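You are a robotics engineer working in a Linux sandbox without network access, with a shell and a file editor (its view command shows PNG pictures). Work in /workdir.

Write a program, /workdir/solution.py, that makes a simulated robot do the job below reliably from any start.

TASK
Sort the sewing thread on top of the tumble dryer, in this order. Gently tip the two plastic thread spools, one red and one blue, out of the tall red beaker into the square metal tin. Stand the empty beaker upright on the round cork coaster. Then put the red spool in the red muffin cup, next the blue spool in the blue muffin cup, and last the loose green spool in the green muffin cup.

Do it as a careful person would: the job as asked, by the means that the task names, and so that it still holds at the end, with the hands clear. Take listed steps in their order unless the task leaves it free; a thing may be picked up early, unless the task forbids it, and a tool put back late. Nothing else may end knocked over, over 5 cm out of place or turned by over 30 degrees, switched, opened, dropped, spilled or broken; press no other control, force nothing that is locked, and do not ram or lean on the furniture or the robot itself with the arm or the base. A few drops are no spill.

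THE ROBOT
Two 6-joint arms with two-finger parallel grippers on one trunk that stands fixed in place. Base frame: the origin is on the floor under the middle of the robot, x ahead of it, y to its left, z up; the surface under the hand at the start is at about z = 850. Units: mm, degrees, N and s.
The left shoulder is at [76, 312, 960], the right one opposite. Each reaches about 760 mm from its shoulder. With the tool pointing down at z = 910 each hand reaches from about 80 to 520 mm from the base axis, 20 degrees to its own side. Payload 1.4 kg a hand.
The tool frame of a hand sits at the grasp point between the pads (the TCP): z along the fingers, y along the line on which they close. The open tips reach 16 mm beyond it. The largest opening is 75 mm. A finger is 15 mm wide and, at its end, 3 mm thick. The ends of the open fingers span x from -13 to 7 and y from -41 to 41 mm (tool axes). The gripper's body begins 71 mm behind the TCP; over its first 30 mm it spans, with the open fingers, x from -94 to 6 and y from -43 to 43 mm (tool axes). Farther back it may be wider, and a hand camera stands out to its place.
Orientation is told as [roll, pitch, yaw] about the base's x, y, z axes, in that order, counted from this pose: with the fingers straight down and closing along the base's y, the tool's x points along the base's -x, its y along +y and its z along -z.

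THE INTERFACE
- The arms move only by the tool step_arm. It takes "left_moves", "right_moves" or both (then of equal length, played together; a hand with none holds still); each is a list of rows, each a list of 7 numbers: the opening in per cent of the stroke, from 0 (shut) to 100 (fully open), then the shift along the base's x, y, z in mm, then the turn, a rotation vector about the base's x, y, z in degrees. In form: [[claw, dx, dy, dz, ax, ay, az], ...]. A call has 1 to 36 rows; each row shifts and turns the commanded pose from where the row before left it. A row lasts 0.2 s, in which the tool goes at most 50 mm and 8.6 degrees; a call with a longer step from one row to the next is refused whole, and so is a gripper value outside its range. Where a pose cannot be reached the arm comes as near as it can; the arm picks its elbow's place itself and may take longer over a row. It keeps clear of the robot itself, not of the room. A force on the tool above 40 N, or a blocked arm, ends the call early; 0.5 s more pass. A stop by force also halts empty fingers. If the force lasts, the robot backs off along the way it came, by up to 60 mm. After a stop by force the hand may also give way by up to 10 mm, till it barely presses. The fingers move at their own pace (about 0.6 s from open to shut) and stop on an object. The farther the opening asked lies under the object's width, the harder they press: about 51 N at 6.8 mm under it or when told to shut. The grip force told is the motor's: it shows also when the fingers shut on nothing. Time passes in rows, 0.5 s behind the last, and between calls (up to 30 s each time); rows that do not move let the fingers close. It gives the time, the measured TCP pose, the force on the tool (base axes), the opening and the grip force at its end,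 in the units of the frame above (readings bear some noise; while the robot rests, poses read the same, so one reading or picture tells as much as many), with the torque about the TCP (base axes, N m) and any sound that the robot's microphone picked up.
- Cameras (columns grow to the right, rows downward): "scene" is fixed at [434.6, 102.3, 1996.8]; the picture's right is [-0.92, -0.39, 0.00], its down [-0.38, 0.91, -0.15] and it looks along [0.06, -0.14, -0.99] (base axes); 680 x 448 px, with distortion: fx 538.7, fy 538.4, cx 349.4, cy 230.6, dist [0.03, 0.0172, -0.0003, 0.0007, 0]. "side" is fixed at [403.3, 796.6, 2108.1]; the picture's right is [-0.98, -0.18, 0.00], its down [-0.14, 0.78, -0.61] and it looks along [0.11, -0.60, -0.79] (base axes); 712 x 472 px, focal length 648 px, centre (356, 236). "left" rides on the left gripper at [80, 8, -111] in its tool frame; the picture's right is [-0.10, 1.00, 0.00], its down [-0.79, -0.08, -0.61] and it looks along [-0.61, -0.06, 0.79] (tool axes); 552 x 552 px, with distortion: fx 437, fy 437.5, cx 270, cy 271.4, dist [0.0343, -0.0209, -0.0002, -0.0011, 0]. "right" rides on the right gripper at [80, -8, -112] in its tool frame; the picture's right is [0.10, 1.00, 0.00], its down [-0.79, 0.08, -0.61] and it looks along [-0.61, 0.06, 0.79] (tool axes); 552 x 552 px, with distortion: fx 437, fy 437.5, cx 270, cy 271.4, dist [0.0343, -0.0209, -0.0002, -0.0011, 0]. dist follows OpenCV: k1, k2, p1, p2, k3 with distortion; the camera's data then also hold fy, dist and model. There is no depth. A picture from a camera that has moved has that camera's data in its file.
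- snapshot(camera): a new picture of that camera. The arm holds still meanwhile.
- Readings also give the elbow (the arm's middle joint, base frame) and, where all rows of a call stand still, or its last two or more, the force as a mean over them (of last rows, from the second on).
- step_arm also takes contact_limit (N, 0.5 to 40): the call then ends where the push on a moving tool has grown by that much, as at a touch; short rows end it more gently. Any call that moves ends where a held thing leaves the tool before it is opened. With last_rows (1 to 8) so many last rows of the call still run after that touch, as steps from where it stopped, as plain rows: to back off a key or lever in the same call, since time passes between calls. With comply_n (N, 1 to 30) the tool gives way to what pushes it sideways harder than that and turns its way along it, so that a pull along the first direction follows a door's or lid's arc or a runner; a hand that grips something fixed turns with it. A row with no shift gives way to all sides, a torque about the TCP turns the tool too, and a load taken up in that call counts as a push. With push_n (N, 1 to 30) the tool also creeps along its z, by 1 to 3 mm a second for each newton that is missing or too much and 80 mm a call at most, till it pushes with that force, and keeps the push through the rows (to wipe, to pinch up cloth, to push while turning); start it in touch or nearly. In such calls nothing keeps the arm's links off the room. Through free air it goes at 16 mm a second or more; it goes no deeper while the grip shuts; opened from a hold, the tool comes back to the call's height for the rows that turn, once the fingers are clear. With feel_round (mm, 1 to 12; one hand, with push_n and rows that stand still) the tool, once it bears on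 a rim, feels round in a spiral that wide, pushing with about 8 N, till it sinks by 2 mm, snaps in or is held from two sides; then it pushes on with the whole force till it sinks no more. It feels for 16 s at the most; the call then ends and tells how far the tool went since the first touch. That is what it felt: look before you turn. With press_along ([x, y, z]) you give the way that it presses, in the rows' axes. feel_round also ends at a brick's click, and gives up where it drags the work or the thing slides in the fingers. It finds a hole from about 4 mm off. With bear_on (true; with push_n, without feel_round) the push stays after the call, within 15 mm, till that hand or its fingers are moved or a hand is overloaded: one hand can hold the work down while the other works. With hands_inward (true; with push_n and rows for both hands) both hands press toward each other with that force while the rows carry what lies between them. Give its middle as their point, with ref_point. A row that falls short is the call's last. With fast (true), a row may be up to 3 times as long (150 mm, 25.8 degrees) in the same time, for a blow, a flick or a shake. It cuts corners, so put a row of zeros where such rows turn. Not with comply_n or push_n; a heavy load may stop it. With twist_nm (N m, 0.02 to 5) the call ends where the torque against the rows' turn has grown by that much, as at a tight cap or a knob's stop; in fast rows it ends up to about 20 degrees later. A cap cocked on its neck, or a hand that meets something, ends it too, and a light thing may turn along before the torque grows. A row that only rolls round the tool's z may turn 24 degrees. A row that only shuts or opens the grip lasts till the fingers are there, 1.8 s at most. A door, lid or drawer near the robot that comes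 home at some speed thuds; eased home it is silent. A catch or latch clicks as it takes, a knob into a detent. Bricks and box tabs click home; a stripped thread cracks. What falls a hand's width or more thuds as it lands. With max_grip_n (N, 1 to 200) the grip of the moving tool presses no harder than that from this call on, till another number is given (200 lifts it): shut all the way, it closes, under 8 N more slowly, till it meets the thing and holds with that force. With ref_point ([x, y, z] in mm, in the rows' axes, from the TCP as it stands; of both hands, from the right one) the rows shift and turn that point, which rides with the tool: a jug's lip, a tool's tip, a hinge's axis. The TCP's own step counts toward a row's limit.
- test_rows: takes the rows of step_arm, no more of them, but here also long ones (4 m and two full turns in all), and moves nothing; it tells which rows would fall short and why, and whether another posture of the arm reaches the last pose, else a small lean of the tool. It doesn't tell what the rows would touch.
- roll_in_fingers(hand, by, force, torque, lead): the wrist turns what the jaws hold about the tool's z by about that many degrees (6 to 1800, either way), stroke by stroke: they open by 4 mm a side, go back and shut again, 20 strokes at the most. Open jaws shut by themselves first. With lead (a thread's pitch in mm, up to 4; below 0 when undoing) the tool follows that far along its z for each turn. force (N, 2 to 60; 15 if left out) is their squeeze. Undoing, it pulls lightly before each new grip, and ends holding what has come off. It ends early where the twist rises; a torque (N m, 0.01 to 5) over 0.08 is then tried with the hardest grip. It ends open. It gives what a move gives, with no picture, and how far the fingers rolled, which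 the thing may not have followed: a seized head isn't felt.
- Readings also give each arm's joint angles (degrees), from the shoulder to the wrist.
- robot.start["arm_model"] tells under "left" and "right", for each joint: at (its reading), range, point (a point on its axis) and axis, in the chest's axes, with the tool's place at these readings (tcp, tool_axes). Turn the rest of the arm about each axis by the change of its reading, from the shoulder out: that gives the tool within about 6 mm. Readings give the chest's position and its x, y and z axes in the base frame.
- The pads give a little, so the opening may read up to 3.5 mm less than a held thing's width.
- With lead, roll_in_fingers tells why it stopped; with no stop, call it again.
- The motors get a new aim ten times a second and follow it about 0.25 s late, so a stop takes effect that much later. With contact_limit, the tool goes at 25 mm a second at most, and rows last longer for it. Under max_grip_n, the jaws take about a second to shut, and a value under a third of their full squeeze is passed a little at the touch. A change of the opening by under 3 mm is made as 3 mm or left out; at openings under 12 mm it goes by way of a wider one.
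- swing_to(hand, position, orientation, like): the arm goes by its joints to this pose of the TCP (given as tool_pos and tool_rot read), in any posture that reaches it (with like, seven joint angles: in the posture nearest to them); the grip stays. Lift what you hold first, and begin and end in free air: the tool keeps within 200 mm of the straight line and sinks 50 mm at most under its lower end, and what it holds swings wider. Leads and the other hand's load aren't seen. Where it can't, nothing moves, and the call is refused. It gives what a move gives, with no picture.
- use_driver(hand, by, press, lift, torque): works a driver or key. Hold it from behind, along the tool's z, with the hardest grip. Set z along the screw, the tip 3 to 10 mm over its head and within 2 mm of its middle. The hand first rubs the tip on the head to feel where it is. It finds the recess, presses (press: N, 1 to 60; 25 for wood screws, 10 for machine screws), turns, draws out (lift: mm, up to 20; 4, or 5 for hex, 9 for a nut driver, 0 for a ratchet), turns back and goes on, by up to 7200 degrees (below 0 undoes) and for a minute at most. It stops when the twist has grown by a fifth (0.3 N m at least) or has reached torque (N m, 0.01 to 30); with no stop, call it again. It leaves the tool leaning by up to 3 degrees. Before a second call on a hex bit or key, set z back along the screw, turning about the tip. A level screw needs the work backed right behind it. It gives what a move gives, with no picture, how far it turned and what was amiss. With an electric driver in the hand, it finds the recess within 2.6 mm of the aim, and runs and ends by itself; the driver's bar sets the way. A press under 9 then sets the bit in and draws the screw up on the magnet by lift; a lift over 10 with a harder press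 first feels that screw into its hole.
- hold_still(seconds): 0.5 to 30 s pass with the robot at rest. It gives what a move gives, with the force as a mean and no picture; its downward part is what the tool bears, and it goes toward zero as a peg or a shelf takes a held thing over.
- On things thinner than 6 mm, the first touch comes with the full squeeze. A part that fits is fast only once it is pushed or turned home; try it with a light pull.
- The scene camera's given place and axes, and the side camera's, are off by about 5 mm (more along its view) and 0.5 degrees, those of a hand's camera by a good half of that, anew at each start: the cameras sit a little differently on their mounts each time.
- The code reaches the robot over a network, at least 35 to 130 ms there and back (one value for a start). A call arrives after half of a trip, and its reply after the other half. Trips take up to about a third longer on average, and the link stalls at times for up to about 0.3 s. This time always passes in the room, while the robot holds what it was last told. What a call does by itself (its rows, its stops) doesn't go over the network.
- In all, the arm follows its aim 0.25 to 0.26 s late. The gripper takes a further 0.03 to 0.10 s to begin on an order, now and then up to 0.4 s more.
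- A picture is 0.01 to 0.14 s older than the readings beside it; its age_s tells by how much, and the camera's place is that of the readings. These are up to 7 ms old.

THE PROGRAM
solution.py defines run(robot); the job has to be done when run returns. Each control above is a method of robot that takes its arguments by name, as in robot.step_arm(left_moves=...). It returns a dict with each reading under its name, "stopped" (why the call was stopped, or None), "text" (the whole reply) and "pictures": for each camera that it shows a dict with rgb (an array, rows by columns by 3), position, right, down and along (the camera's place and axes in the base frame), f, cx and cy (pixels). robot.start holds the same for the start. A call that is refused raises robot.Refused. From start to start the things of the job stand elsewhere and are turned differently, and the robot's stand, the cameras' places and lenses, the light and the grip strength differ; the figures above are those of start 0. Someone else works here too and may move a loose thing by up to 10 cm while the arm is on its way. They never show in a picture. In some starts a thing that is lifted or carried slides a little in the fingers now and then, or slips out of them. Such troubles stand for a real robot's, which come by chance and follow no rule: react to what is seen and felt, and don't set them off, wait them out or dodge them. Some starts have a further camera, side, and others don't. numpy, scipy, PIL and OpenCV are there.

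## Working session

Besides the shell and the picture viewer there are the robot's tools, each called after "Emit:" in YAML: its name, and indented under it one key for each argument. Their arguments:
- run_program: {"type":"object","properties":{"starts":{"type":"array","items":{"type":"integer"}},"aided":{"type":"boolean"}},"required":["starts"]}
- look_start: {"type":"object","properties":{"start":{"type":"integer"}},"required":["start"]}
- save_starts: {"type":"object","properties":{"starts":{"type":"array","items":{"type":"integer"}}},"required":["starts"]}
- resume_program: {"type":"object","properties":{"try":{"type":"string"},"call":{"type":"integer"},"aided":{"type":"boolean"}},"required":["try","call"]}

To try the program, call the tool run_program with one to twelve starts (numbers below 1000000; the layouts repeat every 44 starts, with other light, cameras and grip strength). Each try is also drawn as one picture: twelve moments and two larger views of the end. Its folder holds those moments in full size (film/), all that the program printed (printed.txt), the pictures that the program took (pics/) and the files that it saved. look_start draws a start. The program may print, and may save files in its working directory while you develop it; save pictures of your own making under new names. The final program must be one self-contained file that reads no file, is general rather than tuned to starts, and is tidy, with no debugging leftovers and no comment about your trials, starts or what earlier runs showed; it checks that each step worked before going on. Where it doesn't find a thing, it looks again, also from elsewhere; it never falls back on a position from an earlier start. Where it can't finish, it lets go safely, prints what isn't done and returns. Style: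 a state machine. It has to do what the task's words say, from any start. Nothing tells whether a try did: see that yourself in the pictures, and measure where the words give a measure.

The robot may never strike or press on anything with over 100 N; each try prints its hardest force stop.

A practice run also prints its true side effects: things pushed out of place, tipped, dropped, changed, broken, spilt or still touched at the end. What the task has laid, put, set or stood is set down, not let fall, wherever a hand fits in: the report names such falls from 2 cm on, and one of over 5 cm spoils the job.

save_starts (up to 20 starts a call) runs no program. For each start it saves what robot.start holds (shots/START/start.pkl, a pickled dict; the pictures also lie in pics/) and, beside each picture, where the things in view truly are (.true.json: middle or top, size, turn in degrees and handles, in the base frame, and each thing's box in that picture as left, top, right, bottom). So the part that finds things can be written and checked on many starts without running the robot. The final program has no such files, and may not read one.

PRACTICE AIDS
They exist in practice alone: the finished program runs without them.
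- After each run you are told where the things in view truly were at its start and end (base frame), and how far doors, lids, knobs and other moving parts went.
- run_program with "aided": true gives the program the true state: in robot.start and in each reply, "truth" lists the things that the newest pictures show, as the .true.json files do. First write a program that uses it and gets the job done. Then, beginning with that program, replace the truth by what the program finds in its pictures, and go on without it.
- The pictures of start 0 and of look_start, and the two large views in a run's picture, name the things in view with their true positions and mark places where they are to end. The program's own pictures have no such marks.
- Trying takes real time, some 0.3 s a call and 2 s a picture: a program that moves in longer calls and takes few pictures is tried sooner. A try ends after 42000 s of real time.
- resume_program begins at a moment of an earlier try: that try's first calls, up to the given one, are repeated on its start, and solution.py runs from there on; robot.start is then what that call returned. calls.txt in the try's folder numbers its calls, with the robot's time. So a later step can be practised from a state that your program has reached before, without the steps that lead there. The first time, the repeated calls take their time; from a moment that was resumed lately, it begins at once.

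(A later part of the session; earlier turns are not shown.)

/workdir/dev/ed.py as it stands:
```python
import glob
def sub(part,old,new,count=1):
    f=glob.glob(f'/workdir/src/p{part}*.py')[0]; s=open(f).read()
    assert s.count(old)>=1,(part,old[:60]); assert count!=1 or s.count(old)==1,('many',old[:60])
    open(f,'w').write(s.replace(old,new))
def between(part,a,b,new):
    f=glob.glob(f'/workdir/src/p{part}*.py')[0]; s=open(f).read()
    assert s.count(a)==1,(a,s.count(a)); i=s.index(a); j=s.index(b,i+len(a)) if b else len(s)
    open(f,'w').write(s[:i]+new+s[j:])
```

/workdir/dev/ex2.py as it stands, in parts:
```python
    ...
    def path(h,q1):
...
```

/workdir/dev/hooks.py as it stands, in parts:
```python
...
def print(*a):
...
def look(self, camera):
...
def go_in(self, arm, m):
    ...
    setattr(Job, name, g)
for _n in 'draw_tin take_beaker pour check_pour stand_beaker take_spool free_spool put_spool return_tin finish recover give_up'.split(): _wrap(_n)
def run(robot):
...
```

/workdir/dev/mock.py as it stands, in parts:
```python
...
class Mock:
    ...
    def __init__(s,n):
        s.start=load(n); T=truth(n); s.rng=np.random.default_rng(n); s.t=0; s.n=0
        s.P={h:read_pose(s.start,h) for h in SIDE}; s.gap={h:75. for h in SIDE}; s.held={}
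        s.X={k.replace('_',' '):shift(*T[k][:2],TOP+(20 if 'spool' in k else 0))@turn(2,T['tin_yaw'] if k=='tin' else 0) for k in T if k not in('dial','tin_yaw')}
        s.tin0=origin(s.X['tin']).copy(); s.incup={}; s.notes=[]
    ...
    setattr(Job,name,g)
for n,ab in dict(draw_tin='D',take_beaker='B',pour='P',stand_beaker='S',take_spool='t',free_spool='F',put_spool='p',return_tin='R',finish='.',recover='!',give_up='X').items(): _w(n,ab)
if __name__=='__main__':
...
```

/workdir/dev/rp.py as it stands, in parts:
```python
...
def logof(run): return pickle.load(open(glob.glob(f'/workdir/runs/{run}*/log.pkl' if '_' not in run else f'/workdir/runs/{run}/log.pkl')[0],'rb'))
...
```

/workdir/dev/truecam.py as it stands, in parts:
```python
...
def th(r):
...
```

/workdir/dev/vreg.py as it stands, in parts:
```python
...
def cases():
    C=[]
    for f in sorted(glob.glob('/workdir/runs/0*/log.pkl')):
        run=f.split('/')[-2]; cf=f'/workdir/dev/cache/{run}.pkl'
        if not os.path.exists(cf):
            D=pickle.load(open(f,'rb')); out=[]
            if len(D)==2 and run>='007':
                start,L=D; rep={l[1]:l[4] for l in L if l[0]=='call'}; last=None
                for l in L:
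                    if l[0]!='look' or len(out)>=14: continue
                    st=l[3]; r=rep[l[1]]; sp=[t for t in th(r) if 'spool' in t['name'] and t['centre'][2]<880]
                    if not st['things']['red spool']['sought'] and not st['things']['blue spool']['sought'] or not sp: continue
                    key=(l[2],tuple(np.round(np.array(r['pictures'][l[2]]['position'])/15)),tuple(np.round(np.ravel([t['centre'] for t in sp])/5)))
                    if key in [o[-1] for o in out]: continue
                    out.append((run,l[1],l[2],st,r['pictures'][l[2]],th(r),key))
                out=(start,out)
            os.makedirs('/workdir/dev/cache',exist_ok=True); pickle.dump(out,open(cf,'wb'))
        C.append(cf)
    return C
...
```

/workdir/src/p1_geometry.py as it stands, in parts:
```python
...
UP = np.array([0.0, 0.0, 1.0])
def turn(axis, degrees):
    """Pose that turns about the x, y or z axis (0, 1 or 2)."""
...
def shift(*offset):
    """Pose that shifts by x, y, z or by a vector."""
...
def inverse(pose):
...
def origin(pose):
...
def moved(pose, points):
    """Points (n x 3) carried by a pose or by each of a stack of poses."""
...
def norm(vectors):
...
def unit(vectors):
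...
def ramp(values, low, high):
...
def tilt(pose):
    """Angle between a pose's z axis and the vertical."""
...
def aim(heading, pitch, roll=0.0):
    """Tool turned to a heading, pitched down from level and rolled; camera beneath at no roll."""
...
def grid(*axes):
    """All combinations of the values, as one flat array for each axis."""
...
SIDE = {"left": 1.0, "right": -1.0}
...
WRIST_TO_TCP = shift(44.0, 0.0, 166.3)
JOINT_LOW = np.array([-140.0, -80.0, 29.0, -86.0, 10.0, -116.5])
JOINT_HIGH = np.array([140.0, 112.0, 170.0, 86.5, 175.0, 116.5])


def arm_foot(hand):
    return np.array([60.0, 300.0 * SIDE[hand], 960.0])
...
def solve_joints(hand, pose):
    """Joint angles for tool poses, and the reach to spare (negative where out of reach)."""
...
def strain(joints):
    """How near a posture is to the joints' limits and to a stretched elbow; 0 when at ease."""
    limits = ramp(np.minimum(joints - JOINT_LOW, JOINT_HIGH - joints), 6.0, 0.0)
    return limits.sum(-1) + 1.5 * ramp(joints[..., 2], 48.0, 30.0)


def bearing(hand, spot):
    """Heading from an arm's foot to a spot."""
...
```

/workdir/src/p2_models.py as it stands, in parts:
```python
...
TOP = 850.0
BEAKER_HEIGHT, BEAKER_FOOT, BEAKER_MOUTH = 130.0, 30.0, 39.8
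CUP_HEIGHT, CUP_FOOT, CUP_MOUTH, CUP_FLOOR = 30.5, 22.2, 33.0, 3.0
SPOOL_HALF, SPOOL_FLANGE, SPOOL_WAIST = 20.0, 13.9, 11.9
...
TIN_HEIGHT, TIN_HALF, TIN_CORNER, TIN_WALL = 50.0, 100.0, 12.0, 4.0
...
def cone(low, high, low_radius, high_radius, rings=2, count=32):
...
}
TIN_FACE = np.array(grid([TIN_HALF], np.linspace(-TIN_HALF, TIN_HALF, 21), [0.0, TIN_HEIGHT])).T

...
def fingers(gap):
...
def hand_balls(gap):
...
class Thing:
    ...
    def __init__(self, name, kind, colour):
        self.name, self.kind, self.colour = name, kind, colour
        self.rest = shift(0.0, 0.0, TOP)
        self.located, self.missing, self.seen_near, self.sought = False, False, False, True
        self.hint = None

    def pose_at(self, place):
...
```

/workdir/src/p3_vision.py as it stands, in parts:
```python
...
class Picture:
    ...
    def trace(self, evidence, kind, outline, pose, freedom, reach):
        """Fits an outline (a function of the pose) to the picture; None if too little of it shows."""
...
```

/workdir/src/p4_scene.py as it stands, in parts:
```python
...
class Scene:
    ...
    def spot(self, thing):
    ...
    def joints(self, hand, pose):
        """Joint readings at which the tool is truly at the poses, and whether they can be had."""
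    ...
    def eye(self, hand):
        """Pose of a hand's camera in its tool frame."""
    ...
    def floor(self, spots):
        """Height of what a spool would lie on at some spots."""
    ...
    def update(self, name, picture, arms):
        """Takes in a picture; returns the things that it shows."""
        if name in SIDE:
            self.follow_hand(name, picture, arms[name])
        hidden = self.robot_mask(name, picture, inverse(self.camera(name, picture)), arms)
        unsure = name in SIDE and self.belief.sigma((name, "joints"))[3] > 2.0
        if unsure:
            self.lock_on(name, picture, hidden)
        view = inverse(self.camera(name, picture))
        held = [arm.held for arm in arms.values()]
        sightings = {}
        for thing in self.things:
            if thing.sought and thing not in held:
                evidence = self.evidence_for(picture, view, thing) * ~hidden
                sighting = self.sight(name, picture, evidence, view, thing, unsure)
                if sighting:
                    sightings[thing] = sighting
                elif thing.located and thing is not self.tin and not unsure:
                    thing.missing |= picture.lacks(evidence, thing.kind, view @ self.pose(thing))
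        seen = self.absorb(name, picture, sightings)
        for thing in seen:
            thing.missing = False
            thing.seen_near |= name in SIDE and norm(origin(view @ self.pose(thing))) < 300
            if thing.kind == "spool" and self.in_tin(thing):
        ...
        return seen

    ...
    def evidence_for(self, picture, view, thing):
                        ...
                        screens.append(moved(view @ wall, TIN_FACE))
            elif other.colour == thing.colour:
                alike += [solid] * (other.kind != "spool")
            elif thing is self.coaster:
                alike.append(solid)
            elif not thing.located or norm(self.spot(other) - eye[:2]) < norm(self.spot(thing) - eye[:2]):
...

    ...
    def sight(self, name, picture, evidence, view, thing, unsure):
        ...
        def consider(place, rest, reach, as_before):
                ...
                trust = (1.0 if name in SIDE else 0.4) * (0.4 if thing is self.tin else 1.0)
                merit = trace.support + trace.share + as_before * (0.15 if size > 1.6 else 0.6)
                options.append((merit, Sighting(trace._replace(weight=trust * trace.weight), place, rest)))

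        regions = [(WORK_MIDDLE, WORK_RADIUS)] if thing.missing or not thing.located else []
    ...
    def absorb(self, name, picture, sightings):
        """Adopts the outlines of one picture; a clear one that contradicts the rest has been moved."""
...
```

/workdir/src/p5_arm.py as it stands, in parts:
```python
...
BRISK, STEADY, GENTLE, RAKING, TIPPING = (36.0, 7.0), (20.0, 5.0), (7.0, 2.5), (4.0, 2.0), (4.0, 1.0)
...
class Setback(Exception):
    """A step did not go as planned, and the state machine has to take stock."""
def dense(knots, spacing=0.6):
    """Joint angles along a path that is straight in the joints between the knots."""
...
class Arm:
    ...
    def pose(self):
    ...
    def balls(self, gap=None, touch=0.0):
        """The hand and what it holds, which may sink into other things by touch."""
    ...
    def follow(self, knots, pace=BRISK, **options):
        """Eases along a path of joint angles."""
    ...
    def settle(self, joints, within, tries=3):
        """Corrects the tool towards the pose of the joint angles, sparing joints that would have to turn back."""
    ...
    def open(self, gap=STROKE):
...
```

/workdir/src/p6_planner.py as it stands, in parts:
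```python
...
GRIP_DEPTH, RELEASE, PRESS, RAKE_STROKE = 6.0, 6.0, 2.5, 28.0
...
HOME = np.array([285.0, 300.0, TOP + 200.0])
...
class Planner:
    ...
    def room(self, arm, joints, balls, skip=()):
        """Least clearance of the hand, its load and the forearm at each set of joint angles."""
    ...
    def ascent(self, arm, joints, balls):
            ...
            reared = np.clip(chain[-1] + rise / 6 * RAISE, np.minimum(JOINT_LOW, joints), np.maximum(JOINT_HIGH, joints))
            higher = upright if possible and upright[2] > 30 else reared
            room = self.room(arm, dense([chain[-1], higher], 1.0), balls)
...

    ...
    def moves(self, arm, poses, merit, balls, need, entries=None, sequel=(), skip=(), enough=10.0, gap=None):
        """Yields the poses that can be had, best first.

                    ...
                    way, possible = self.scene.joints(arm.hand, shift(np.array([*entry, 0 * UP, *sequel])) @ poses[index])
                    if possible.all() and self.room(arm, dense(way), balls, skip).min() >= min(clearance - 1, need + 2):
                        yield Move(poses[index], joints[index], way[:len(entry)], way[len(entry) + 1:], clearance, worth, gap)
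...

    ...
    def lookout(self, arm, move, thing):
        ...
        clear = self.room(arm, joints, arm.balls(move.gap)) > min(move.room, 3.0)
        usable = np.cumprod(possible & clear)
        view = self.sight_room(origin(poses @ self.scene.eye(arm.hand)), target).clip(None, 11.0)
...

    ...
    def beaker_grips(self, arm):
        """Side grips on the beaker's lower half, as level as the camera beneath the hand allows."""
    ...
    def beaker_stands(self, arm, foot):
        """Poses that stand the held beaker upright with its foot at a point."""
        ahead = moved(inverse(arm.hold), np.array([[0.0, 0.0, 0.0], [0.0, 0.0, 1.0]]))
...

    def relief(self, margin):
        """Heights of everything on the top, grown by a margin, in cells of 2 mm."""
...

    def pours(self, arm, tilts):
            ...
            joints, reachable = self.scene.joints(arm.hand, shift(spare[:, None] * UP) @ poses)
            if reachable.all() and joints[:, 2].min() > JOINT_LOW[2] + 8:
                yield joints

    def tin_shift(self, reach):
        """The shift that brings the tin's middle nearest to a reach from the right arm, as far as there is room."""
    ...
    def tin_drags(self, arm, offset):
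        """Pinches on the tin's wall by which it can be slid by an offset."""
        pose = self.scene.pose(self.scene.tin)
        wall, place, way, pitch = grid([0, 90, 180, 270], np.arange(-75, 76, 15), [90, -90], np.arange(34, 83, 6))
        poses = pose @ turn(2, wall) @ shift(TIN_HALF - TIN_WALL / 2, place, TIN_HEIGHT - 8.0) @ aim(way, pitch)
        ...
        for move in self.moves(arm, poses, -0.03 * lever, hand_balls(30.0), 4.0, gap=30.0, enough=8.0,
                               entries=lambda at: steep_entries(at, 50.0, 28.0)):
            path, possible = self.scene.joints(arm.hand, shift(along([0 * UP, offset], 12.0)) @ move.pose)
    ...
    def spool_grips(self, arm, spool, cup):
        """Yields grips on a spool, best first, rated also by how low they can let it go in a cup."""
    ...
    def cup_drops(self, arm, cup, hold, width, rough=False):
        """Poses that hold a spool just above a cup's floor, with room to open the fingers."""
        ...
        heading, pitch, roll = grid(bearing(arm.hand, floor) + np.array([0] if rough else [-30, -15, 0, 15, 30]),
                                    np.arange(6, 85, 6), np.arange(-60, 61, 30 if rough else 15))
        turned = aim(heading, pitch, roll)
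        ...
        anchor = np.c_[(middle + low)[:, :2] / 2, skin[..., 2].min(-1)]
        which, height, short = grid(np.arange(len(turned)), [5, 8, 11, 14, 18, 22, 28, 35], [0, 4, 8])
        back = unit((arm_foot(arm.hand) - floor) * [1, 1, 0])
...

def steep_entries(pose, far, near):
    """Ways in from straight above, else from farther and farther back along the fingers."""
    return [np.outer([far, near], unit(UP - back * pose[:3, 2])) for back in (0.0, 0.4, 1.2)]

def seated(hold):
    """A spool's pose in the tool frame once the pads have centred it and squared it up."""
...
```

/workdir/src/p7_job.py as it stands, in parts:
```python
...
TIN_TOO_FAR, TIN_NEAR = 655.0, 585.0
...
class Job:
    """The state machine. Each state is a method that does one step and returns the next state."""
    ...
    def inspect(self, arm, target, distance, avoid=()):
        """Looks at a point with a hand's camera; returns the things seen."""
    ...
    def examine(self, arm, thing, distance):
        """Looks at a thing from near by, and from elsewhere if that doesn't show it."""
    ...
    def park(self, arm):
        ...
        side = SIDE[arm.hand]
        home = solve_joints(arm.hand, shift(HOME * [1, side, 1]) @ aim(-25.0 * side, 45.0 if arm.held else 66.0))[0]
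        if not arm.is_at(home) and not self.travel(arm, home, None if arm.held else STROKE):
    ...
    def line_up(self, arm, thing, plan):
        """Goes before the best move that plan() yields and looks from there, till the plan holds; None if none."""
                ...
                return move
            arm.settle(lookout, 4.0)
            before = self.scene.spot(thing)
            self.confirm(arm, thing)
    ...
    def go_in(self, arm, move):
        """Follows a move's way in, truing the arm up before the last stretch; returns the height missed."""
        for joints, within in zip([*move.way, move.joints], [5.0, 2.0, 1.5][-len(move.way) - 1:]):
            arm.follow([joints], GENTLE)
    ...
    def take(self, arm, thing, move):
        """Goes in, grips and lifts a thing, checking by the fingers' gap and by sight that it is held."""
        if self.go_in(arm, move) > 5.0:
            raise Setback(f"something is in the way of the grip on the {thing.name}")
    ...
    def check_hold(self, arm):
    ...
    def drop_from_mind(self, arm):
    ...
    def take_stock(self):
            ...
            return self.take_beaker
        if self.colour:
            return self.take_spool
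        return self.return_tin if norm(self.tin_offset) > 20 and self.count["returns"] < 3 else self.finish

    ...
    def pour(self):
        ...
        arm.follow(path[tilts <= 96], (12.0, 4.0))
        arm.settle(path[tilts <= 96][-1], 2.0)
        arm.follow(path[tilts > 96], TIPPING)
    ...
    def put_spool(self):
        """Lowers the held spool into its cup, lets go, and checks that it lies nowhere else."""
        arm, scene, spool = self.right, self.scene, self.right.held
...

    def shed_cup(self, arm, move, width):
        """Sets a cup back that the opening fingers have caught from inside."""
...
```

```bash
cd /workdir/dev; python3 - <<'E'
from ed import *
sub(7,'[5.0, 2.0, 1.5][-len(move.way) - 1:]','[5.0, 2.8, 2.3][-len(move.way) - 1:]')
sub(7,'''if self.go_in(arm, move) > 5.0:''','''if self.go_in(arm, move) > (12.0 if thing is self.scene.beaker else 7.0):''')
sub(7,'''arm.settle(path[tilts <= 96][-1], 2.0)''','''arm.settle(path[tilts <= 96][-1], 3.0)''')
sub(7,'''            arm.settle(lookout, 4.0)
''','''            arm.settle(lookout, 7.0)
''')
between(6,'''        """Poses that stand the held beaker upright with its foot at a point."""''','''    def relief''','''        """Poses that stand the held beaker with its foot at a point; it leans a little if the hand needs the room."""
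        facing = np.degrees(np.arctan2(*inverse(arm.hold)[1::-1, 2]))
        heading, lean = grid(np.arange(-60.0, 61.0, 5.0), [0.0, 2.0, 4.0, 7.0, 10.0])
        poses = (shift(foot + np.outer(BEAKER_FOOT * np.sin(np.radians(lean)), UP)) @ turn(2, bearing(arm.hand, foot) + heading)
                 @ turn(1, lean) @ turn(2, -facing) @ inverse(arm.hold))
        return self.moves(arm, poses, -0.05 * np.abs(heading) - 1.5 * lean, arm.balls(touch=12.0), 0.0, enough=14.0,
                          entries=lambda pose: [[11 * UP]])

''')
sub(4,'''            elif other.colour == thing.colour:
                alike += [solid] * (other.kind != "spool")
''','''            elif other.colour == thing.colour:
                alike += [solid] * (other.kind != "spool")
                alike += [moved(view @ pose, CUP_CONTENTS)] * (other.kind == "cup" and thing.let_go)
''')
sub(2,'''TIN_FACE = ''','''CUP_CONTENTS = cone(CUP_HEIGHT, 50.0, CUP_MOUTH, CUP_MOUTH + 2.0)
TIN_FACE = ''')
sub(2,'''        self.hint = None
''','''        self.hint, self.let_go = None, False
''')
sub(4,'''        sightings = {}
        for thing in self.things:''','''        sightings, unknown = {}, {thing for thing in self.things if not thing.located}
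        for thing in self.things:''')
sub(4,'''        seen = self.absorb(name, picture, sightings)
''','''        seen = self.absorb(name, picture, sightings)
        for thing in unknown.intersection(sightings).difference(seen):
            thing.located = False
''')
between(7,'''        """Lowers the held spool into its cup, lets go, and checks''','''    def shed_cup''','''        """Lowers the held spool into its cup and lets go."""
        arm, scene, spool = self.right, self.scene, self.right.held
        cup, width = scene.cups[spool.colour], 2 * (SPOOL_FLANGE if arm.gap < 32 else SPOOL_HALF)
        move = self.line_up(arm, cup, lambda: self.planner.cup_drops(arm, cup, arm.hold, width))
        if not move:
            raise Setback(f"there is no way to reach into the {cup.name}")
        self.go_in(arm, move)
        self.check_hold(arm)
        self.drop_from_mind(arm)
        spool.let_go = True
        arm.open(width + RELEASE)
        arm.follow(move.way[::-1], GENTLE)
        arm.open(width + 4 * RELEASE)
        if arm.gap < width + 2 * RELEASE:
            self.shed_cup(arm, move, width)
        return self.take_stock

    def check_spool(self):
        """Looks whether the spool that was let go lies anywhere but in its cup."""
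        arm, scene, spool = self.right, self.scene, self.scene.spools[self.colour]
        self.examine(arm, scene.cups[self.colour], 230.0)
        for name in self.fixed_cameras:
            self.look(name)
        first = origin(arm.pose @ scene.eye(arm.hand))
        stray = spool.located and spool in self.inspect(arm, origin(scene.pose(spool)), 210.0, [first])
        spool.let_go = False
        if stray:
            raise Setback(f"the {spool.name} has missed its cup")
        self.sorted.add(spool.colour)
        spool.sought = spool.located = False
        return self.take_stock

''')
sub(7,'''        if self.colour:
            return self.take_spool
''','''        if self.colour:
            return self.check_spool if scene.spools[self.colour].let_go else self.take_spool
''')
E
sed -i "s/put_spool return_tin/put_spool check_spool return_tin/" hooks.py
grep -h -E "STOP|sound|heard" ../runs/0{07,08,09,10}*/dev.txt | sed -E 's/#[0-9]+//; s/[0-9.]+/N/g' | cut -c1-130 | sort | uniq -c | sort -rn | head -20
python3 - <<'E'
from rp import *
from truecam import th
for f in sorted(glob.glob('/workdir/runs/0*/log.pkl')):
    run=f.split('/')[-2]
    if run<'007' or run>'011': continue
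    start,L=logof(run); last={}
    def key(t,T):
        return t['name'] if 'muffin' not in t['name'] else None
    cups=[np.array(t['centre']) for t in th(start) if 'muffin' in t['name']]
    P={t['name']:np.array(t['centre']) for t in th(start) if t['name'] in('coaster',)}
    for l in L:
        if l[0]!='call': continue
        for t in th(l[4]):
            c=np.array(t['centre'])
            if 'muffin' in t['name'] and min(norm(c-o) for o in cups)>8: print(run,l[1],'cup',c,'%.0f'%min(norm(c-o) for o in cups)); cups.append(c)
            if t['name'] in P and norm(c-P[t['name']])>8: print(run,l[1],t['name'],c,P[t['name']]); P[t['name']]=c
E
```

```text
      2    STOP stopped in row N (right hand): the force on the tool passed its limit at N N (the readings are from after the stop); the c
007_start4 120 cup [ 546. -223.  896.] 30
007_start4 121 cup [ 519. -221.  917.] 34
007_start4 123 cup [ 402. -300.  937.] 120
007_start4 125 cup [ 285. -301. 1043.] 158
007_start4 127 cup [ 408. -323.  932.] 24
007_start4 131 cup [ 395. -263.  970.] 50
007_start4 135 cup [ 414. -298.  920.] 21
007_start4 140 cup [ 424. -298.  914.] 12
007_start4 144 cup [ 427. -290.  915.] 9
007_start4 147 cup [ 430. -282.  916.] 9
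007_start4 153 cup [ 403. -301.  911.] 15
007_start4 154 cup [ 279. -307. 1025.] 20
007_start4 159 cup [ 277. -307. 1033.] 8
007_start4 164 cup [ 437. -281.  999.] 54
007_start4 170 cup [ 447. -345. 1025.] 70
007_start4 176 cup [ 560. -307.  997.] 122
007_start4 182 cup [ 392.  -97. 1005.] 170
007_start4 188 cup [568. -99. 975.] 144
007_start4 194 cup [355. 140. 977.] 241
007_start4 211 cup [ 444. -270. 1003.] 14
007_start4 291 cup [ 276. -289. 1032.] 18
007_start4 296 cup [ 272. -290. 1025.] 8
007_start4 303 cup [ 440. -270.  990.] 14
007_start4 309 cup [ 437. -352. 1010.] 19
007_start4 311 cup [ 287. -295. 1036.] 9
007_start4 315 cup [ 552. -318.  980.] 22
007_start4 321 cup [390. -96. 992.] 13
007_start4 327 cup [ 565. -104.  961.] 15
007_start4 333 cup [359. 127. 962.] 20
```

```bash
cd /workdir/dev; sed -i "s/shift(\*T\[k\]\[:2\],TOP+/shift(T[k][0]+float(__import__('os').environ.get('DX',0)),T[k][1],TOP+/" mock.py; sed -i "s/put_spool='p',/put_spool='p',check_spool='c',/" mock.py; (DX=20 python3 mock.py 16 21 23 24 26 0 13 > m1.txt &  DX=20 python3 mock.py 27 34 38 39 6 28 42 > m2.txt; wait); cut -c1-200 m1.txt m2.txt
```

```text
Done.
16 BPStFtFtpctpctpc. ['lip 20 [13. 12.] flow -85', 'r d1 z31', 'b d1 z31', 'g d1 z50'] tin 0 calls 84 looks 41 t 190 cpu 20
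Done.
21 BPStFtpctFtpctpc. ['lip 15 [16.  9.] flow -107', 'r d0 z32', 'b d2 z31', 'g d1 z50'] tin 0 calls 84 looks 41 t 195 cpu 30
Done.
23 DBPStFtpctFtpctpcR. ['lip 13 [-31.  -3.] flow -102', 'r d0 z31', 'b d0 z31', 'g d2 z45'] tin 0 calls 103 looks 51 t 245 cpu 33
Done.
24 BPStFtpctpctpc. ['lip 18 [-15.   4.] flow -109', 'r d0 z31', 'b d2 z31', 'g d1 z51'] tin 0 calls 77 looks 39 t 181 cpu 21
Setback: there is no way to tip the beaker over the tin
Setback: there is no way to tip the beaker over the tin
Setback: there is no way to tip the beaker over the tin
Setback: there is no way to tip the beaker over the tin
Setback: there is no way to tip the beaker over the tin
Setback: there is no way to tip the beaker over the tin
Setback: there is no way to tip the beaker over the tin
Setback: there is no way to tip the beaker over the tin
Setback: there is no way to tip the beaker over the tin
Setback: there is no way to tip the beaker over the tin
Setback: there is no way to tip the beaker over the tin
Setback: there is no way to tip the beaker over the tin
Setback: there is no way to tip the beaker over the tin
Setback: there is no way to tip the beaker over the tin
Setback: there is no way to tip the beaker over the tin
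Not done: the spools are not tipped into the tin; the beaker is not on the coaster; the red spool is not in its cup; the blue spool is not in its cup; the green spool is not in its cup.
26 DDBP!P!P!P!P!P!P!P!P!P!P!P!P!P!PX [] tin 0 calls 18 looks 64 t 68 cpu 7
Setback: there is no way to tip the beaker over the tin
Setback: there is no way to tip the beaker over the tin
Setback: there is no way to tip the beaker over the tin
Setback: there is no way to tip the beaker over the tin
Setback: there is no way to tip the beaker over the tin
Setback: there is no way to tip the beaker over the tin
Setback: there is no way to tip the beaker over the tin
Setback: there is no way to tip the beaker over the tin
Setback: there is no way to tip the beaker over the tin
Setback: there is no way to tip the beaker over the tin
Setback: there is no way to tip the beaker over the tin
Setback: there is no way to tip the beaker over the tin
Setback: there is no way to tip the beaker over the tin
Setback: there is no way to tip the beaker over the tin
Setback: there is no way to tip the beaker over the tin
Not done: the spools are not tipped into the tin; the beaker is not on the coaster; the red spool is not in its cup; the blue spool is not in its cup; the green spool is not in its cup.
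0 DDBP!P!P!P!P!P!P!P!P!P!P!P!P!P!PX [] tin 0 calls 18 looks 64 t 67 cpu 7
Done.
13 DBPStpctFtpctpcR. ['lip 15 [-27.  -5.] flow -106', 'r d0 z32', 'b d0 z32', 'g d1 z37'] tin 0 calls 96 looks 49 t 230 cpu 16
Done.
27 BPStFtpctFtpctpc. ['lip 14 [-6.  1.] flow -104', 'r d0 z31', 'b d2 z31', 'g d2 z46'] tin 0 calls 84 looks 41 t 195 cpu 35
Setback: the green spool can't be freed
Setback: the green spool can't be freed
Setback: the green spool can't be freed
Setback: the green spool can't be freed
Setback: the green spool can't be freed
Setback: the green spool can't be freed
Setback: the green spool can't be freed
Setback: the green spool can't be freed
Setback: the green spool can't be freed
Setback: the green spool can't be freed
Setback: the green spool can't be freed
Setback: the green spool can't be freed
Setback: the green spool can't be freed
Setback: the green spool can't be freed
Setback: the green spool can't be freed
Not done: the green spool is not in its cup.
34 DBPStFtpctFtpctFtFtFtFtFtFtFtFtFtF!tF!tF!tF!tF!tF!tF!tF!tF!tF!tF!tF!tF!tF!tFX ['lip 18 [-18.  12.] flow -96', 'r d1 z31', 'b d0 z31'] tin 0 calls 153 looks 121 t 374 cpu 29
Done.
38 DBPStFtpctFtpctpcR. ['lip 13 [-27.  -8.] flow -105', 'r d0 z31', 'b d2 z31', 'g d2 z52'] tin 0 calls 102 looks 51 t 235 cpu 32
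Done.
39 BPStFtpctFtpctpc. ['lip 13 [ 6. 11.] flow -103', 'r d0 z32', 'b d0 z31', 'g d1 z50'] tin 0 calls 84 looks 41 t 195 cpu 22
Done.
6 BPStFtFtpctpctpc. ['lip 13 [-6. -6.] flow -108', 'r d0 z31', 'b d0 z31', 'g d2 z46'] tin 0 calls 84 looks 41 t 194 cpu 16
Setback: there is no way to tip the beaker over the tin
Setback: there is no way to tip the beaker over the tin
Setback: there is no way to tip the beaker over the tin
Setback: there is no way to tip the beaker over the tin
Setback: there is no way to tip the beaker over the tin
Setback: there is no way to tip the beaker over the tin
Setback: there is no way to tip the beaker over the tin
Setback: there is no way to tip the beaker over the tin
Setback: there is no way to tip the beaker over the tin
Setback: there is no way to tip the beaker over the tin
Setback: there is no way to tip the beaker over the tin
Setback: there is no way to tip the beaker over the tin
Setback: there is no way to tip the beaker over the tin
Setback: there is no way to tip the beaker over the tin
Setback: there is no way to tip the beaker over the tin
Not done: the spools are not tipped into the tin; the beaker is not on the coaster; the red spool is not in its cup; the blue spool is not in its cup; the green spool is not in its cup.
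28 DDBP!P!P!P!P!P!P!P!P!P!P!P!P!P!PX [] tin 0 calls 18 looks 64 t 69 cpu 6
Done.
42 DBPStFtpctFtpctpcRR. ['lip 18 [ 12. -14.] flow -95', 'r d0 z31', 'b d0 z31', 'g d1 z37'] tin 12 calls 111 looks 56 t 261 cpu 22
```

```bash
cd /workdir/dev; cat > reach.py <<'E'
from mock import *
def setup(n,dx):
    m=Mock(n)
    for k in m.X: m.X[k]=shift(dx,0.,0.)@m.X[k]
    j=Job(m); look(j,'scene')
    for a in j.arms.values(): a.joints=solve_joints(a.hand,shift(HOME*[1,SIDE[a.hand],1])@aim(-25.*SIDE[a.hand],66.))[0]
    return j
for n in map(int,sys.argv[2:]):
    o=[]
    for dx in (0,10,20,30,40):
        j=setup(n,dx); s=j.scene; p=j.planner
        if sys.argv[1]=='t':
            off=p.tin_shift(TIN_NEAR); ms=[next(p.tin_drags(a,off),None) for a in j.arms.values()]
            o.append('/'.join('%.0f'%m.merit if m else '-' for m in ms))
        elif sys.argv[1]=='b':
            m=next(p.beaker_grips(j.left),None); o.append('%.0f(J3 %.0f)'%(m.merit,m.joints[2]) if m else '-')
        else:
            m=next(p.spool_grips(j.right,s.spools['green'],s.cups['green']),None)
            if m:
                d=next(p.cup_drops(j.right,s.cups['green'],seated(inverse(m.pose)@s.pose(s.spools['green'])),27.8),None)
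                X=d.pose@seated(inverse(m.pose)@s.pose(s.spools['green']))
                o.append('%.0f[g%.0f p%.0f z%.0f t%.0f s%.0f J%.0f]'%(m.merit,tilt(m.pose)-90,tilt(d.pose)-90,X[2,3]-TOP,tilt(X),norm(X[:2,3]-s.spot(s.cups['green'])),d.joints[2]))
            else: o.append('-')
    t={'t':s.tin,'b':s.beaker}.get(sys.argv[1],s.cups['green']); print(n,s.belief[t.name]-[dx,0,0],'%.0f'%norm(s.spot(t)-[dx,0]-arm_foot('left' if sys.argv[1]=='b' else 'right')[:2]),*o)
E
python3 reach.py t 0 26 28 35 43 23 34 42 13 11 > m1.txt & python3 reach.py g 34 38 16 24 39 26 > m2.txt; wait; cat m1.txt m2.txt; python3 reach.py b $(seq 0 16) $(seq 18 43) | sort -k6 -n | grep -E " - | -$" | cut -c1-120
```

```text
0 [ 748.  -46. -164.] 733 -/1 -/- -/- -/- -/-
26 [779.  76.  24.] 811 2/- 1/- -/- -/- -/-
28 [761. -11. 104.] 758 1/- -/- -/- -/- -/-
35 [ 700.   39. -108.] 724 5/4 4/4 4/3 4/2 3/-
43 [702.  12. -88.] 714 4/4 4/4 4/4 4/4 4/3
23 [691.  88. 176.] 741 4/4 4/3 4/2 4/1 4/-1
34 [704.  82. -15.] 749 4/2 4/-1 4/- 4/- 4/-
42 [733.  86. 174.] 776 4/- 4/- 4/- 3/- 2/-
13 [721.  41. 178.] 744 4/3 4/2 4/- 4/- 3/-
11 [ 700.   20. -163.] 716 7/4 7/4 6/3 6/2 4/1
34 [ 824. -163.    0.] 776 -14[g63 p12 z52 t66 s2 J38] -18[g63 p6 z57 t71 s1 J35] - - -
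38 [ 818. -188.    0.] 766 -12[g54 p18 z45 t50 s2 J29] -15[g45 p12 z53 t60 s2 J36] -20[g45 p6 z52 t65 s2 J33] - -
16 [ 787. -124.    0.] 748 -7[g63 p18 z48 t55 s2 J48] -9[g63 p18 z48 t55 s2 J40] -12[g63 p12 z53 t60 s2 J42] -15[g63 p12 z52 t66 s2 J37] -19[g63 p6 z57 t71 s1 J34]
24 [ 820. -266.    0.] 761 -11[g63 p18 z48 t55 s2 J37] -13[g54 p12 z52 t63 s2 J43] -16[g72 p12 z51 t70 s1 J33] -21[g72 p6 z56 t75 s5 J34] -
39 [ 813. -263.    0.] 754 -8[g63 p18 z48 t55 s2 J44] -12[g54 p18 z45 t50 s2 J33] -14[g54 p12 z52 t63 s2 J40] -18[g72 p6 z56 t75 s1 J37] -
26 [ 809. -195.    0.] 756 -8[g63 p18 z48 t55 s2 J42] -11[g63 p18 z48 t55 s2 J30] -14[g63 p12 z52 t66 s2 J38] -19[g63 p6 z57 t71 s1 J35] -
38 [749. 267.   0.] 690 -9(J3 56) -9(J3 50) -10(J3 42) -12(J3 30) -
24 [753. 168.   0.] 705 -3(J3 41) -5(J3 34) -12(J3 33) - -
```

```bash
cd /workdir/dev; python3 - <<'E'
from ed import *
sub(1,'JOINT_LOW = np.array([-140.0, -80.0, 29.0,','JOINT_LOW = np.array([-140.0, -80.0, 24.0,')
sub(1,'''JOINT_HIGH = np.array([140.0, 112.0, 170.0, 86.5, 175.0, 116.5])
''','''JOINT_HIGH = np.array([140.0, 112.0, 170.0, 86.5, 175.0, 116.5])
# With its third joint below this the arm is nearly stretched, and sways.
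EASY_ELBOW = 32.0
''')
sub(1,'''1.5 * ramp(joints[..., 2], 48.0, 30.0)''','''np.interp(joints[..., 2], [JOINT_LOW[2], EASY_ELBOW + 2, 48.0], [5.0, 1.2, 0.0])''')
sub(6,'''possible and upright[2] > 30 else''','''possible and upright[2] > EASY_ELBOW else''')
sub(6,'''joints[:, 2].min() > JOINT_LOW[2] + 8:''','''joints[:, 2].min() > EASY_ELBOW:''')
sub(6,'''                    if possible.all() and self.room(arm, dense(way)''','''                    possible &= way[:, 2] > min(joints[index, 2] - 2, EASY_ELBOW)
                    if possible.all() and self.room(arm, dense(way)''')
sub(6,'''usable = np.cumprod(possible & clear)''','''usable = np.cumprod(possible & clear & (joints[:, 2] > EASY_ELBOW))''')
sub(6,'''np.arange(6, 85, 6), np.arange(-60, 61, 30 if rough else 15))''','''np.arange(0, 85, 6), np.arange(-60, 61, 30 if rough else 15))''')
sub(6,'''[5, 8, 11, 14, 18, 22, 28, 35], [0, 4, 8])''','''[5, 8, 11, 14, 18, 22, 28, 34, 40], [0, 4, 9, 15])''')
between(6,'''        wall, place, way, pitch = grid(''','''                               entries=lambda at: steep_entries(at, 50.0, 28.0)):''','''        wall, place, way, pitch, depth = grid([0, 90, 180, 270], np.arange(-80, 81, 8), [90, -90], np.arange(22, 83, 4), [8, 4, 0])
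        poses = pose @ turn(2, wall) @ shift(TIN_HALF - TIN_WALL / 2, place, TIN_HEIGHT - depth) @ aim(way, pitch)
        lever = np.abs(np.cross(unit(offset), origin(poses) - origin(pose))[:, 2])
        for move in self.moves(arm, poses, 0.3 * (depth - 8) - 0.03 * lever, hand_balls(30.0), 3.0, gap=30.0, enough=8.0,
''')
sub(6,'''def steep_entries(pose, far, near):
    """Ways in from straight above, else from farther and farther back along the fingers."""
    return [np.outer([far, near], unit(UP - back * pose[:3, 2])) for back in (0.0, 0.4, 1.2)]''','''def steep_entries(pose, far, near):
    """Ways in from straight above, else from farther and farther back along the fingers."""
    return [np.outer([far, near], unit(UP - back * pose[:3, 2])) for back in (0.0, 0.2, 0.5, 1.2)]''')
E
python3 reach.py t 0 26 28 42 11 > m1.txt & python3 reach.py g 34 38 24 > m2.txt; wait; cat m1.txt m2.txt; python3 reach.py b 38 24
```

```text
0 [ 748.  -46. -164.] 733 1/3 0/2 -2/1 -10/-0 -/-4
26 [779.  76.  24.] 811 4/- 3/- 1/- 1/- -3/-
28 [761. -11. 104.] 758 3/-4 1/-10 0/- -1/- -6/-
42 [733.  86. 174.] 776 4/1 4/0 4/-1 4/-4 4/-
11 [ 700.   20. -163.] 716 7/4 7/4 7/4 6/4 5/3
34 [ 824. -163.    0.] 776 -14[g63 p12 z52 t66 s2 J38] -18[g63 p6 z56 t71 s1 J35] -22[g63 p6 z56 t71 s10 J34] - -
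38 [ 818. -188.    0.] 766 -12[g54 p12 z52 t63 s2 J47] -15[g45 p12 z53 t60 s2 J36] -20[g45 p6 z52 t65 s2 J33] -27[g45 p6 z52 t65 s11 J32] -
24 [ 820. -266.    0.] 761 -11[g63 p18 z48 t55 s2 J37] -13[g54 p12 z52 t63 s2 J43] -16[g63 p12 z52 t66 s2 J33] -21[g72 p6 z55 t75 s5 J34] -29[g72 p6 z55 t75 s16 J35]
38 [749. 267.   0.] 690 -9(J3 56) -9(J3 50) -10(J3 42) -13(J3 35) -21(J3 26)
24 [753. 168.   0.] 705 -3(J3 41) -5(J3 34) -12(J3 33) - -
```

```bash
cd /workdir/dev; sed -i "s/if len(D)==2 and run>='007':/if len(D)==2 and '007'<=run and run[:3] not in ('011','012'):/" vreg.py; python3 vreg.py | cut -c1-700; python3 - <<'E'
from ed import *
sub(7,'45.0 if arm.held else 66.0','45.0 if arm.held else 58.0')
sub(4,'''                merit = trace.support + trace.share + as_before * (0.15 if size > 1.6 else 0.6)
''','''                merit = trace.support + trace.share + as_before * (0.15 if size > 1.6 else 0.6)
                merit += 0.12 * (tilt(rest) > 45 and self.floor(place[None, :2])[0] > TOP)
''')
E
python3 vreg.py | cut -c1-700
```

```text
right {'ok': 103, 'miss': 21, 'pose': 9, 'FALSE': 10}
left {'miss': 19, 'pose': 4, 'ok': 6}
scene {'ok': 52, 'pose': 23, 'FALSE': 3, 'miss': 2}
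side {'ok': 46, 'miss': 4, 'pose': 16, 'FALSE': 4}
[('072', 51, 'm'), ('072', 64, 'p'), ('0726', 82, 'm'), ('0726', 82, 'm'), ('0726', 82, 'F'), ('0810', 40, 'p'), ('0810', 40, 'm'), ('0810', 69, 'm'), ('0810', 69, 'p'), ('082', 41, 'p'), ('082', 72, 'p'), ('084', 70, 'F'), ('084', 70, 'F'), ('084', 70, 'F'), ('084', 74, 'F'), ('084', 74, 'F'), ('084', 74, 'F'), ('1011', 73, 'm'), ('1011', 73, 'p'), ('1011', 73, 'F'), ('1011', 75, 'm'), ('1011', 75, 'm'), ('1011', 75, 'F'), ('1011', 85, 'p'), ('1011', 87, 'F'), ('1011', 87, 'F'), ('1011', 93, 'F'), ('1013', 81, 'F'), ('1013', 96, 'p'), ('1013', 98, 'm'), ('1013', 98, 'F'), ('1016', 58, 'm'), ('1016', 67, 'm'), ('1016', 95, 'm'), ('1020', 71, 'm'), ('1020', 75, 'm'), ('1024', 97, 'm'), ('1034
right {'ok': 102, 'miss': 21, 'pose': 10, 'FALSE': 10}
left {'miss': 19, 'pose': 5, 'ok': 5}
scene {'ok': 53, 'pose': 22, 'FALSE': 3, 'miss': 2}
side {'ok': 49, 'miss': 4, 'pose': 13, 'FALSE': 4}
[('072', 51, 'm'), ('072', 64, 'p'), ('0726', 82, 'm'), ('0726', 82, 'm'), ('0726', 82, 'F'), ('0810', 40, 'p'), ('0810', 40, 'm'), ('0810', 69, 'm'), ('0810', 69, 'p'), ('082', 41, 'p'), ('082', 72, 'p'), ('084', 70, 'F'), ('084', 70, 'F'), ('084', 70, 'F'), ('084', 74, 'F'), ('084', 74, 'F'), ('084', 74, 'F'), ('1011', 73, 'm'), ('1011', 73, 'p'), ('1011', 73, 'F'), ('1011', 75, 'm'), ('1011', 75, 'm'), ('1011', 75, 'F'), ('1011', 85, 'p'), ('1011', 87, 'F'), ('1011', 87, 'F'), ('1011', 93, 'F'), ('1013', 81, 'F'), ('1013', 85, 'p'), ('1013', 96, 'p'), ('1013', 98, 'm'), ('1013', 98, 'F'), ('1016', 58, 'm'), ('1016', 67, 'm'), ('1016', 95, 'm'), ('1020', 71, 'm'), ('1020', 75, 'm'), ('1024
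```

```bash
cd /workdir && ls && ls dev src && cat dev/build.sh && wc -l src/*.py
```

```text
__pycache__
dev
pics
runs
shots
solution.py
src
start0
dev:
a.txt
align.py
b.txt
build.sh
c.py
cache
cal.py
cal2.py
cal3.py
cal4.py
calls.py
cmds.py
cmp.py
common.py
ed.py
ex1.py
ex2.py
ex3.py
f.py
g.py
hooks.py
j3.py
k.py
k2.py
kin.py
lay.py
lib.py
m1.txt
m2.txt
mock.py
mont.py
o.py
ov.py
pourdata.py
pouronly.py
q.py
reach.py
room.py
rp.py
seq.py
settletest.py
stretch.py
summ.py
swingtest.py
t.py
t1.py
t2.py
t3.py
t4.py
t5.py
t6.py
tcfit.py
tcs.py
tcshared.py
tr.py
traildata.py
trailfit.py
truecam.py
v.py
vreg.py
vshow.py
z.png
zoom.py

src:
p1_geometry.py
p2_models.py
p3_vision.py
p4_scene.py
p5_arm.py
p6_planner.py
p7_job.py
#!/bin/bash
# build.sh final | dev [extra files]
cd /workdir
if [ "$1" = final ]; then cat src/p*.py > solution.py; else shift; cat src/p*.py dev/hooks.py $(for f in "$@"; do echo dev/$f; done) > solution.py; fi
python3 -m py_compile solution.py && wc -l solution.py
   172 src/p1_geometry.py
   146 src/p2_models.py
   184 src/p3_vision.py
   377 src/p4_scene.py
   141 src/p5_arm.py
   401 src/p6_planner.py
   482 src/p7_job.py
  1903 total
```

```bash
cd /workdir && cat dev/mock.py | head -150
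```

```text
from t4 import *
import traceback
class Mock:
    class Refused(Exception): pass
    def __init__(s,n):
        s.start=load(n); T=truth(n); s.rng=np.random.default_rng(n); s.t=0; s.n=0
        s.P={h:read_pose(s.start,h) for h in SIDE}; s.gap={h:75. for h in SIDE}; s.held={}
        s.X={k.replace('_',' '):shift(T[k][0]+float(__import__('os').environ.get('DX',0)),T[k][1],TOP+(20 if 'spool' in k else 0))@turn(2,T['tin_yaw'] if k=='tin' else 0) for k in T if k not in('dial','tin_yaw')}
        s.tin0=origin(s.X['tin']).copy(); s.incup={}; s.notes=[]
    def reply(s):
        r={'stopped':None}
        for h,P in s.P.items():
            r[h+'_tool_pos']=origin(P); r[h+'_tool_rot']=Rotation.from_matrix(P[:3,:3]*[-1,1,-1]).as_euler('xyz',degrees=True)
            r[h+'_joint angles']=np.insert(solve_joints(h,P)[0],2,0); r[h+'_finger_gap']=s.gap[h]
        return r
    def swing_to(s,**kw): return s.reply()
    def hold_still(s,seconds): s.t+=seconds; return s.reply()
    def step_arm(s,max_grip_n=None,**kw):
        (k,rows),=kw.items(); h=k[:-6]; s.n+=1; s.t+=.2*len(rows)+.6; assert 1<=len(rows)<=36
        for row in rows:
            row=np.array(row); assert norm(row[1:4])<=50 and norm(row[4:])<=8.6 and 0<=row[0]<=100,row
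            P0=s.P[h]; P=nudge(row[1:])@P0; P[:3,3]=origin(P0)+row[1:4]; s.P[h]=P
            if h in s.held and row[0]>0:
                n,H=s.held.pop(h)
                if 'spool' in n:
                    c=n.replace('spool','cup'); d=origin(s.X[n])-origin(s.X[c]); s.notes.append('%s d%.0f z%.0f'%(n[0],norm(d[:2]),d[2])); del s.X[n]
            if h in s.held:
                n,H=s.held[h]; old=origin(s.X[n]).copy(); s.X[n]=P@H
                if n=='tin':
                    for m in('red spool','blue spool'):
                        if m in s.X: s.X[m]=shift((origin(s.X[n])-old)*[1,1,0])@s.X[m]
                if n=='beaker' and tilt(s.X[n])>110 and 'red spool' not in s.X and not s.incup:
                    s.incup={1:1}; B=s.X[n]; lip=moved(B,ring(40,130,36)); lip=lip[lip[:,2].argmin()]; fl=unit(B[:3,2]*[1,1,0]); Ti=inverse(s.X['tin'])
                    s.notes.append('lip %.0f %s flow %.0f'%(lip[2]-850,moved(Ti,lip[None])[0,:2].round(),np.degrees(np.arctan2(fl[1],fl[0]))))
                    for m in('red spool','blue spool'):
                        while 1:
                            p=moved(Ti,(lip+fl*s.rng.uniform(50,170)+s.rng.normal(0,30,3))[None])[0,:2]; y=s.rng.uniform(0,180)
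                            if abs(p[0])>75: y=90
                            elif abs(p[1])>75: y=0
                            e=np.abs([np.cos(np.radians(y)),np.sin(np.radians(y))]); lim=96-20*e-13.9*e[::-1]
                            X=s.X['tin']@shift(*np.clip(p,-lim,lim),4.)@turn(2,y)@spool_rest(True)
                            if m=='red spool' or distance_to('spool',moved(inverse(s.X['red spool'])@X,SKIN['spool'])).min()>0 and norm(origin(X)-origin(s.X['red spool']))>28: break
                        s.X[m]=X
            elif row[0]==0 and max_grip_n:
                d={n:(distance_to(n.split()[-1],moved(inverse(X),origin(P)[None]))[0]) for n,X in s.X.items() if 'cup' not in n}
                n=min(d,key=d.get); s.gap[h]=0
                if d[n]<4:
                    H=inverse(P)@s.X[n]; s.held[h]=(n,seated(H) if 'spool' in n else H); s.gap[h]={'beaker':67,'tin':3}.get(n,39 if abs(H[1,2])>.75 else 24)
            else:
                s.gap[h]=row[0]*.75; tips=moved(P,np.vstack(fingers(s.gap[h]))); dv=(origin(P)-origin(P0))*[1,1,0]
                for m in('red spool','blue spool'):
                    if m in s.X and 1<norm(dv)<5 and abs(row[3])<1.5 and distance_to('spool',moved(inverse(s.X[m]),tips)).min()<0: s.X[m]=shift(dv*.8)@s.X[m]
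        return s.reply()
def look(self,camera):
    r=self.robot; r.t+=.1; r.looks=getattr(r,'looks',0)+1; held=[a.held for a in self.arms.values()]; seen=[]
    for t in self.scene.things:
        if t.sought and t not in held and t.name in r.X:
            X=r.X[t.name]; ly=t.kind=='spool' and tilt(X)>45; yaw=np.degrees(np.arctan2(*X[1::-1,2 if ly else 0]))
            self.scene.put(t,[*origin(X)[:2],yaw if ly or t.kind=="tin" else 0],shift(self.scene.floor(origin(X)[None,:2])[0]*UP)@spool_rest(ly) if t.kind=='spool' else None,1.); seen.append(t); t.seen_near=True
    self.scene.counter_edge=max(self.scene.counter_edge,*(r.X[k][1,3]+50 for k in('beaker','coaster') if k not in [getattr(h,'name',0) for h in held]))
    return seen
Job.look=look; Scene.update=lambda *a:[]; Scene.follow_hand=lambda *a:None; TRAIL*=0
SEQ=[]
def _w(name,ab):
    f=getattr(Job,name)
    def g(self): SEQ.append(ab); return f(self)
    setattr(Job,name,g)
for n,ab in dict(draw_tin='D',take_beaker='B',pour='P',stand_beaker='S',take_spool='t',free_spool='F',put_spool='p',check_spool='c',return_tin='R',finish='.',recover='!',give_up='X').items(): _w(n,ab)
if __name__=='__main__':
  for n in (map(int,sys.argv[1:])):
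    SEQ.clear(); m=Mock(n); t0=time.time(); j=Job(m)
    for t in j.scene.things: t.located=False
    look(j,'scene')
    try: j.run()
    except Exception: print(traceback.format_exc()[-900:])
    print(n,''.join(SEQ),m.notes,'tin %.0f'%norm(origin(m.X['tin'])-m.tin0),'calls',m.n,'looks',m.looks,'t %.0f cpu %.0f'%(m.t,time.time()-t0),flush=True)
```

```bash
cd /workdir && dev/build.sh final && cd dev && (python3 mock.py $(seq 0 16) $(seq 18 21) > m1.txt 2>&1 & python3 mock.py $(seq 22 43) > m2.txt 2>&1; wait); cut -c1-200 m1.txt m2.txt
```

```text
1903 solution.py
Still running in the background as job /tmp/bash_jobs.1000/09781f9e59c8 (pid 6193).
```

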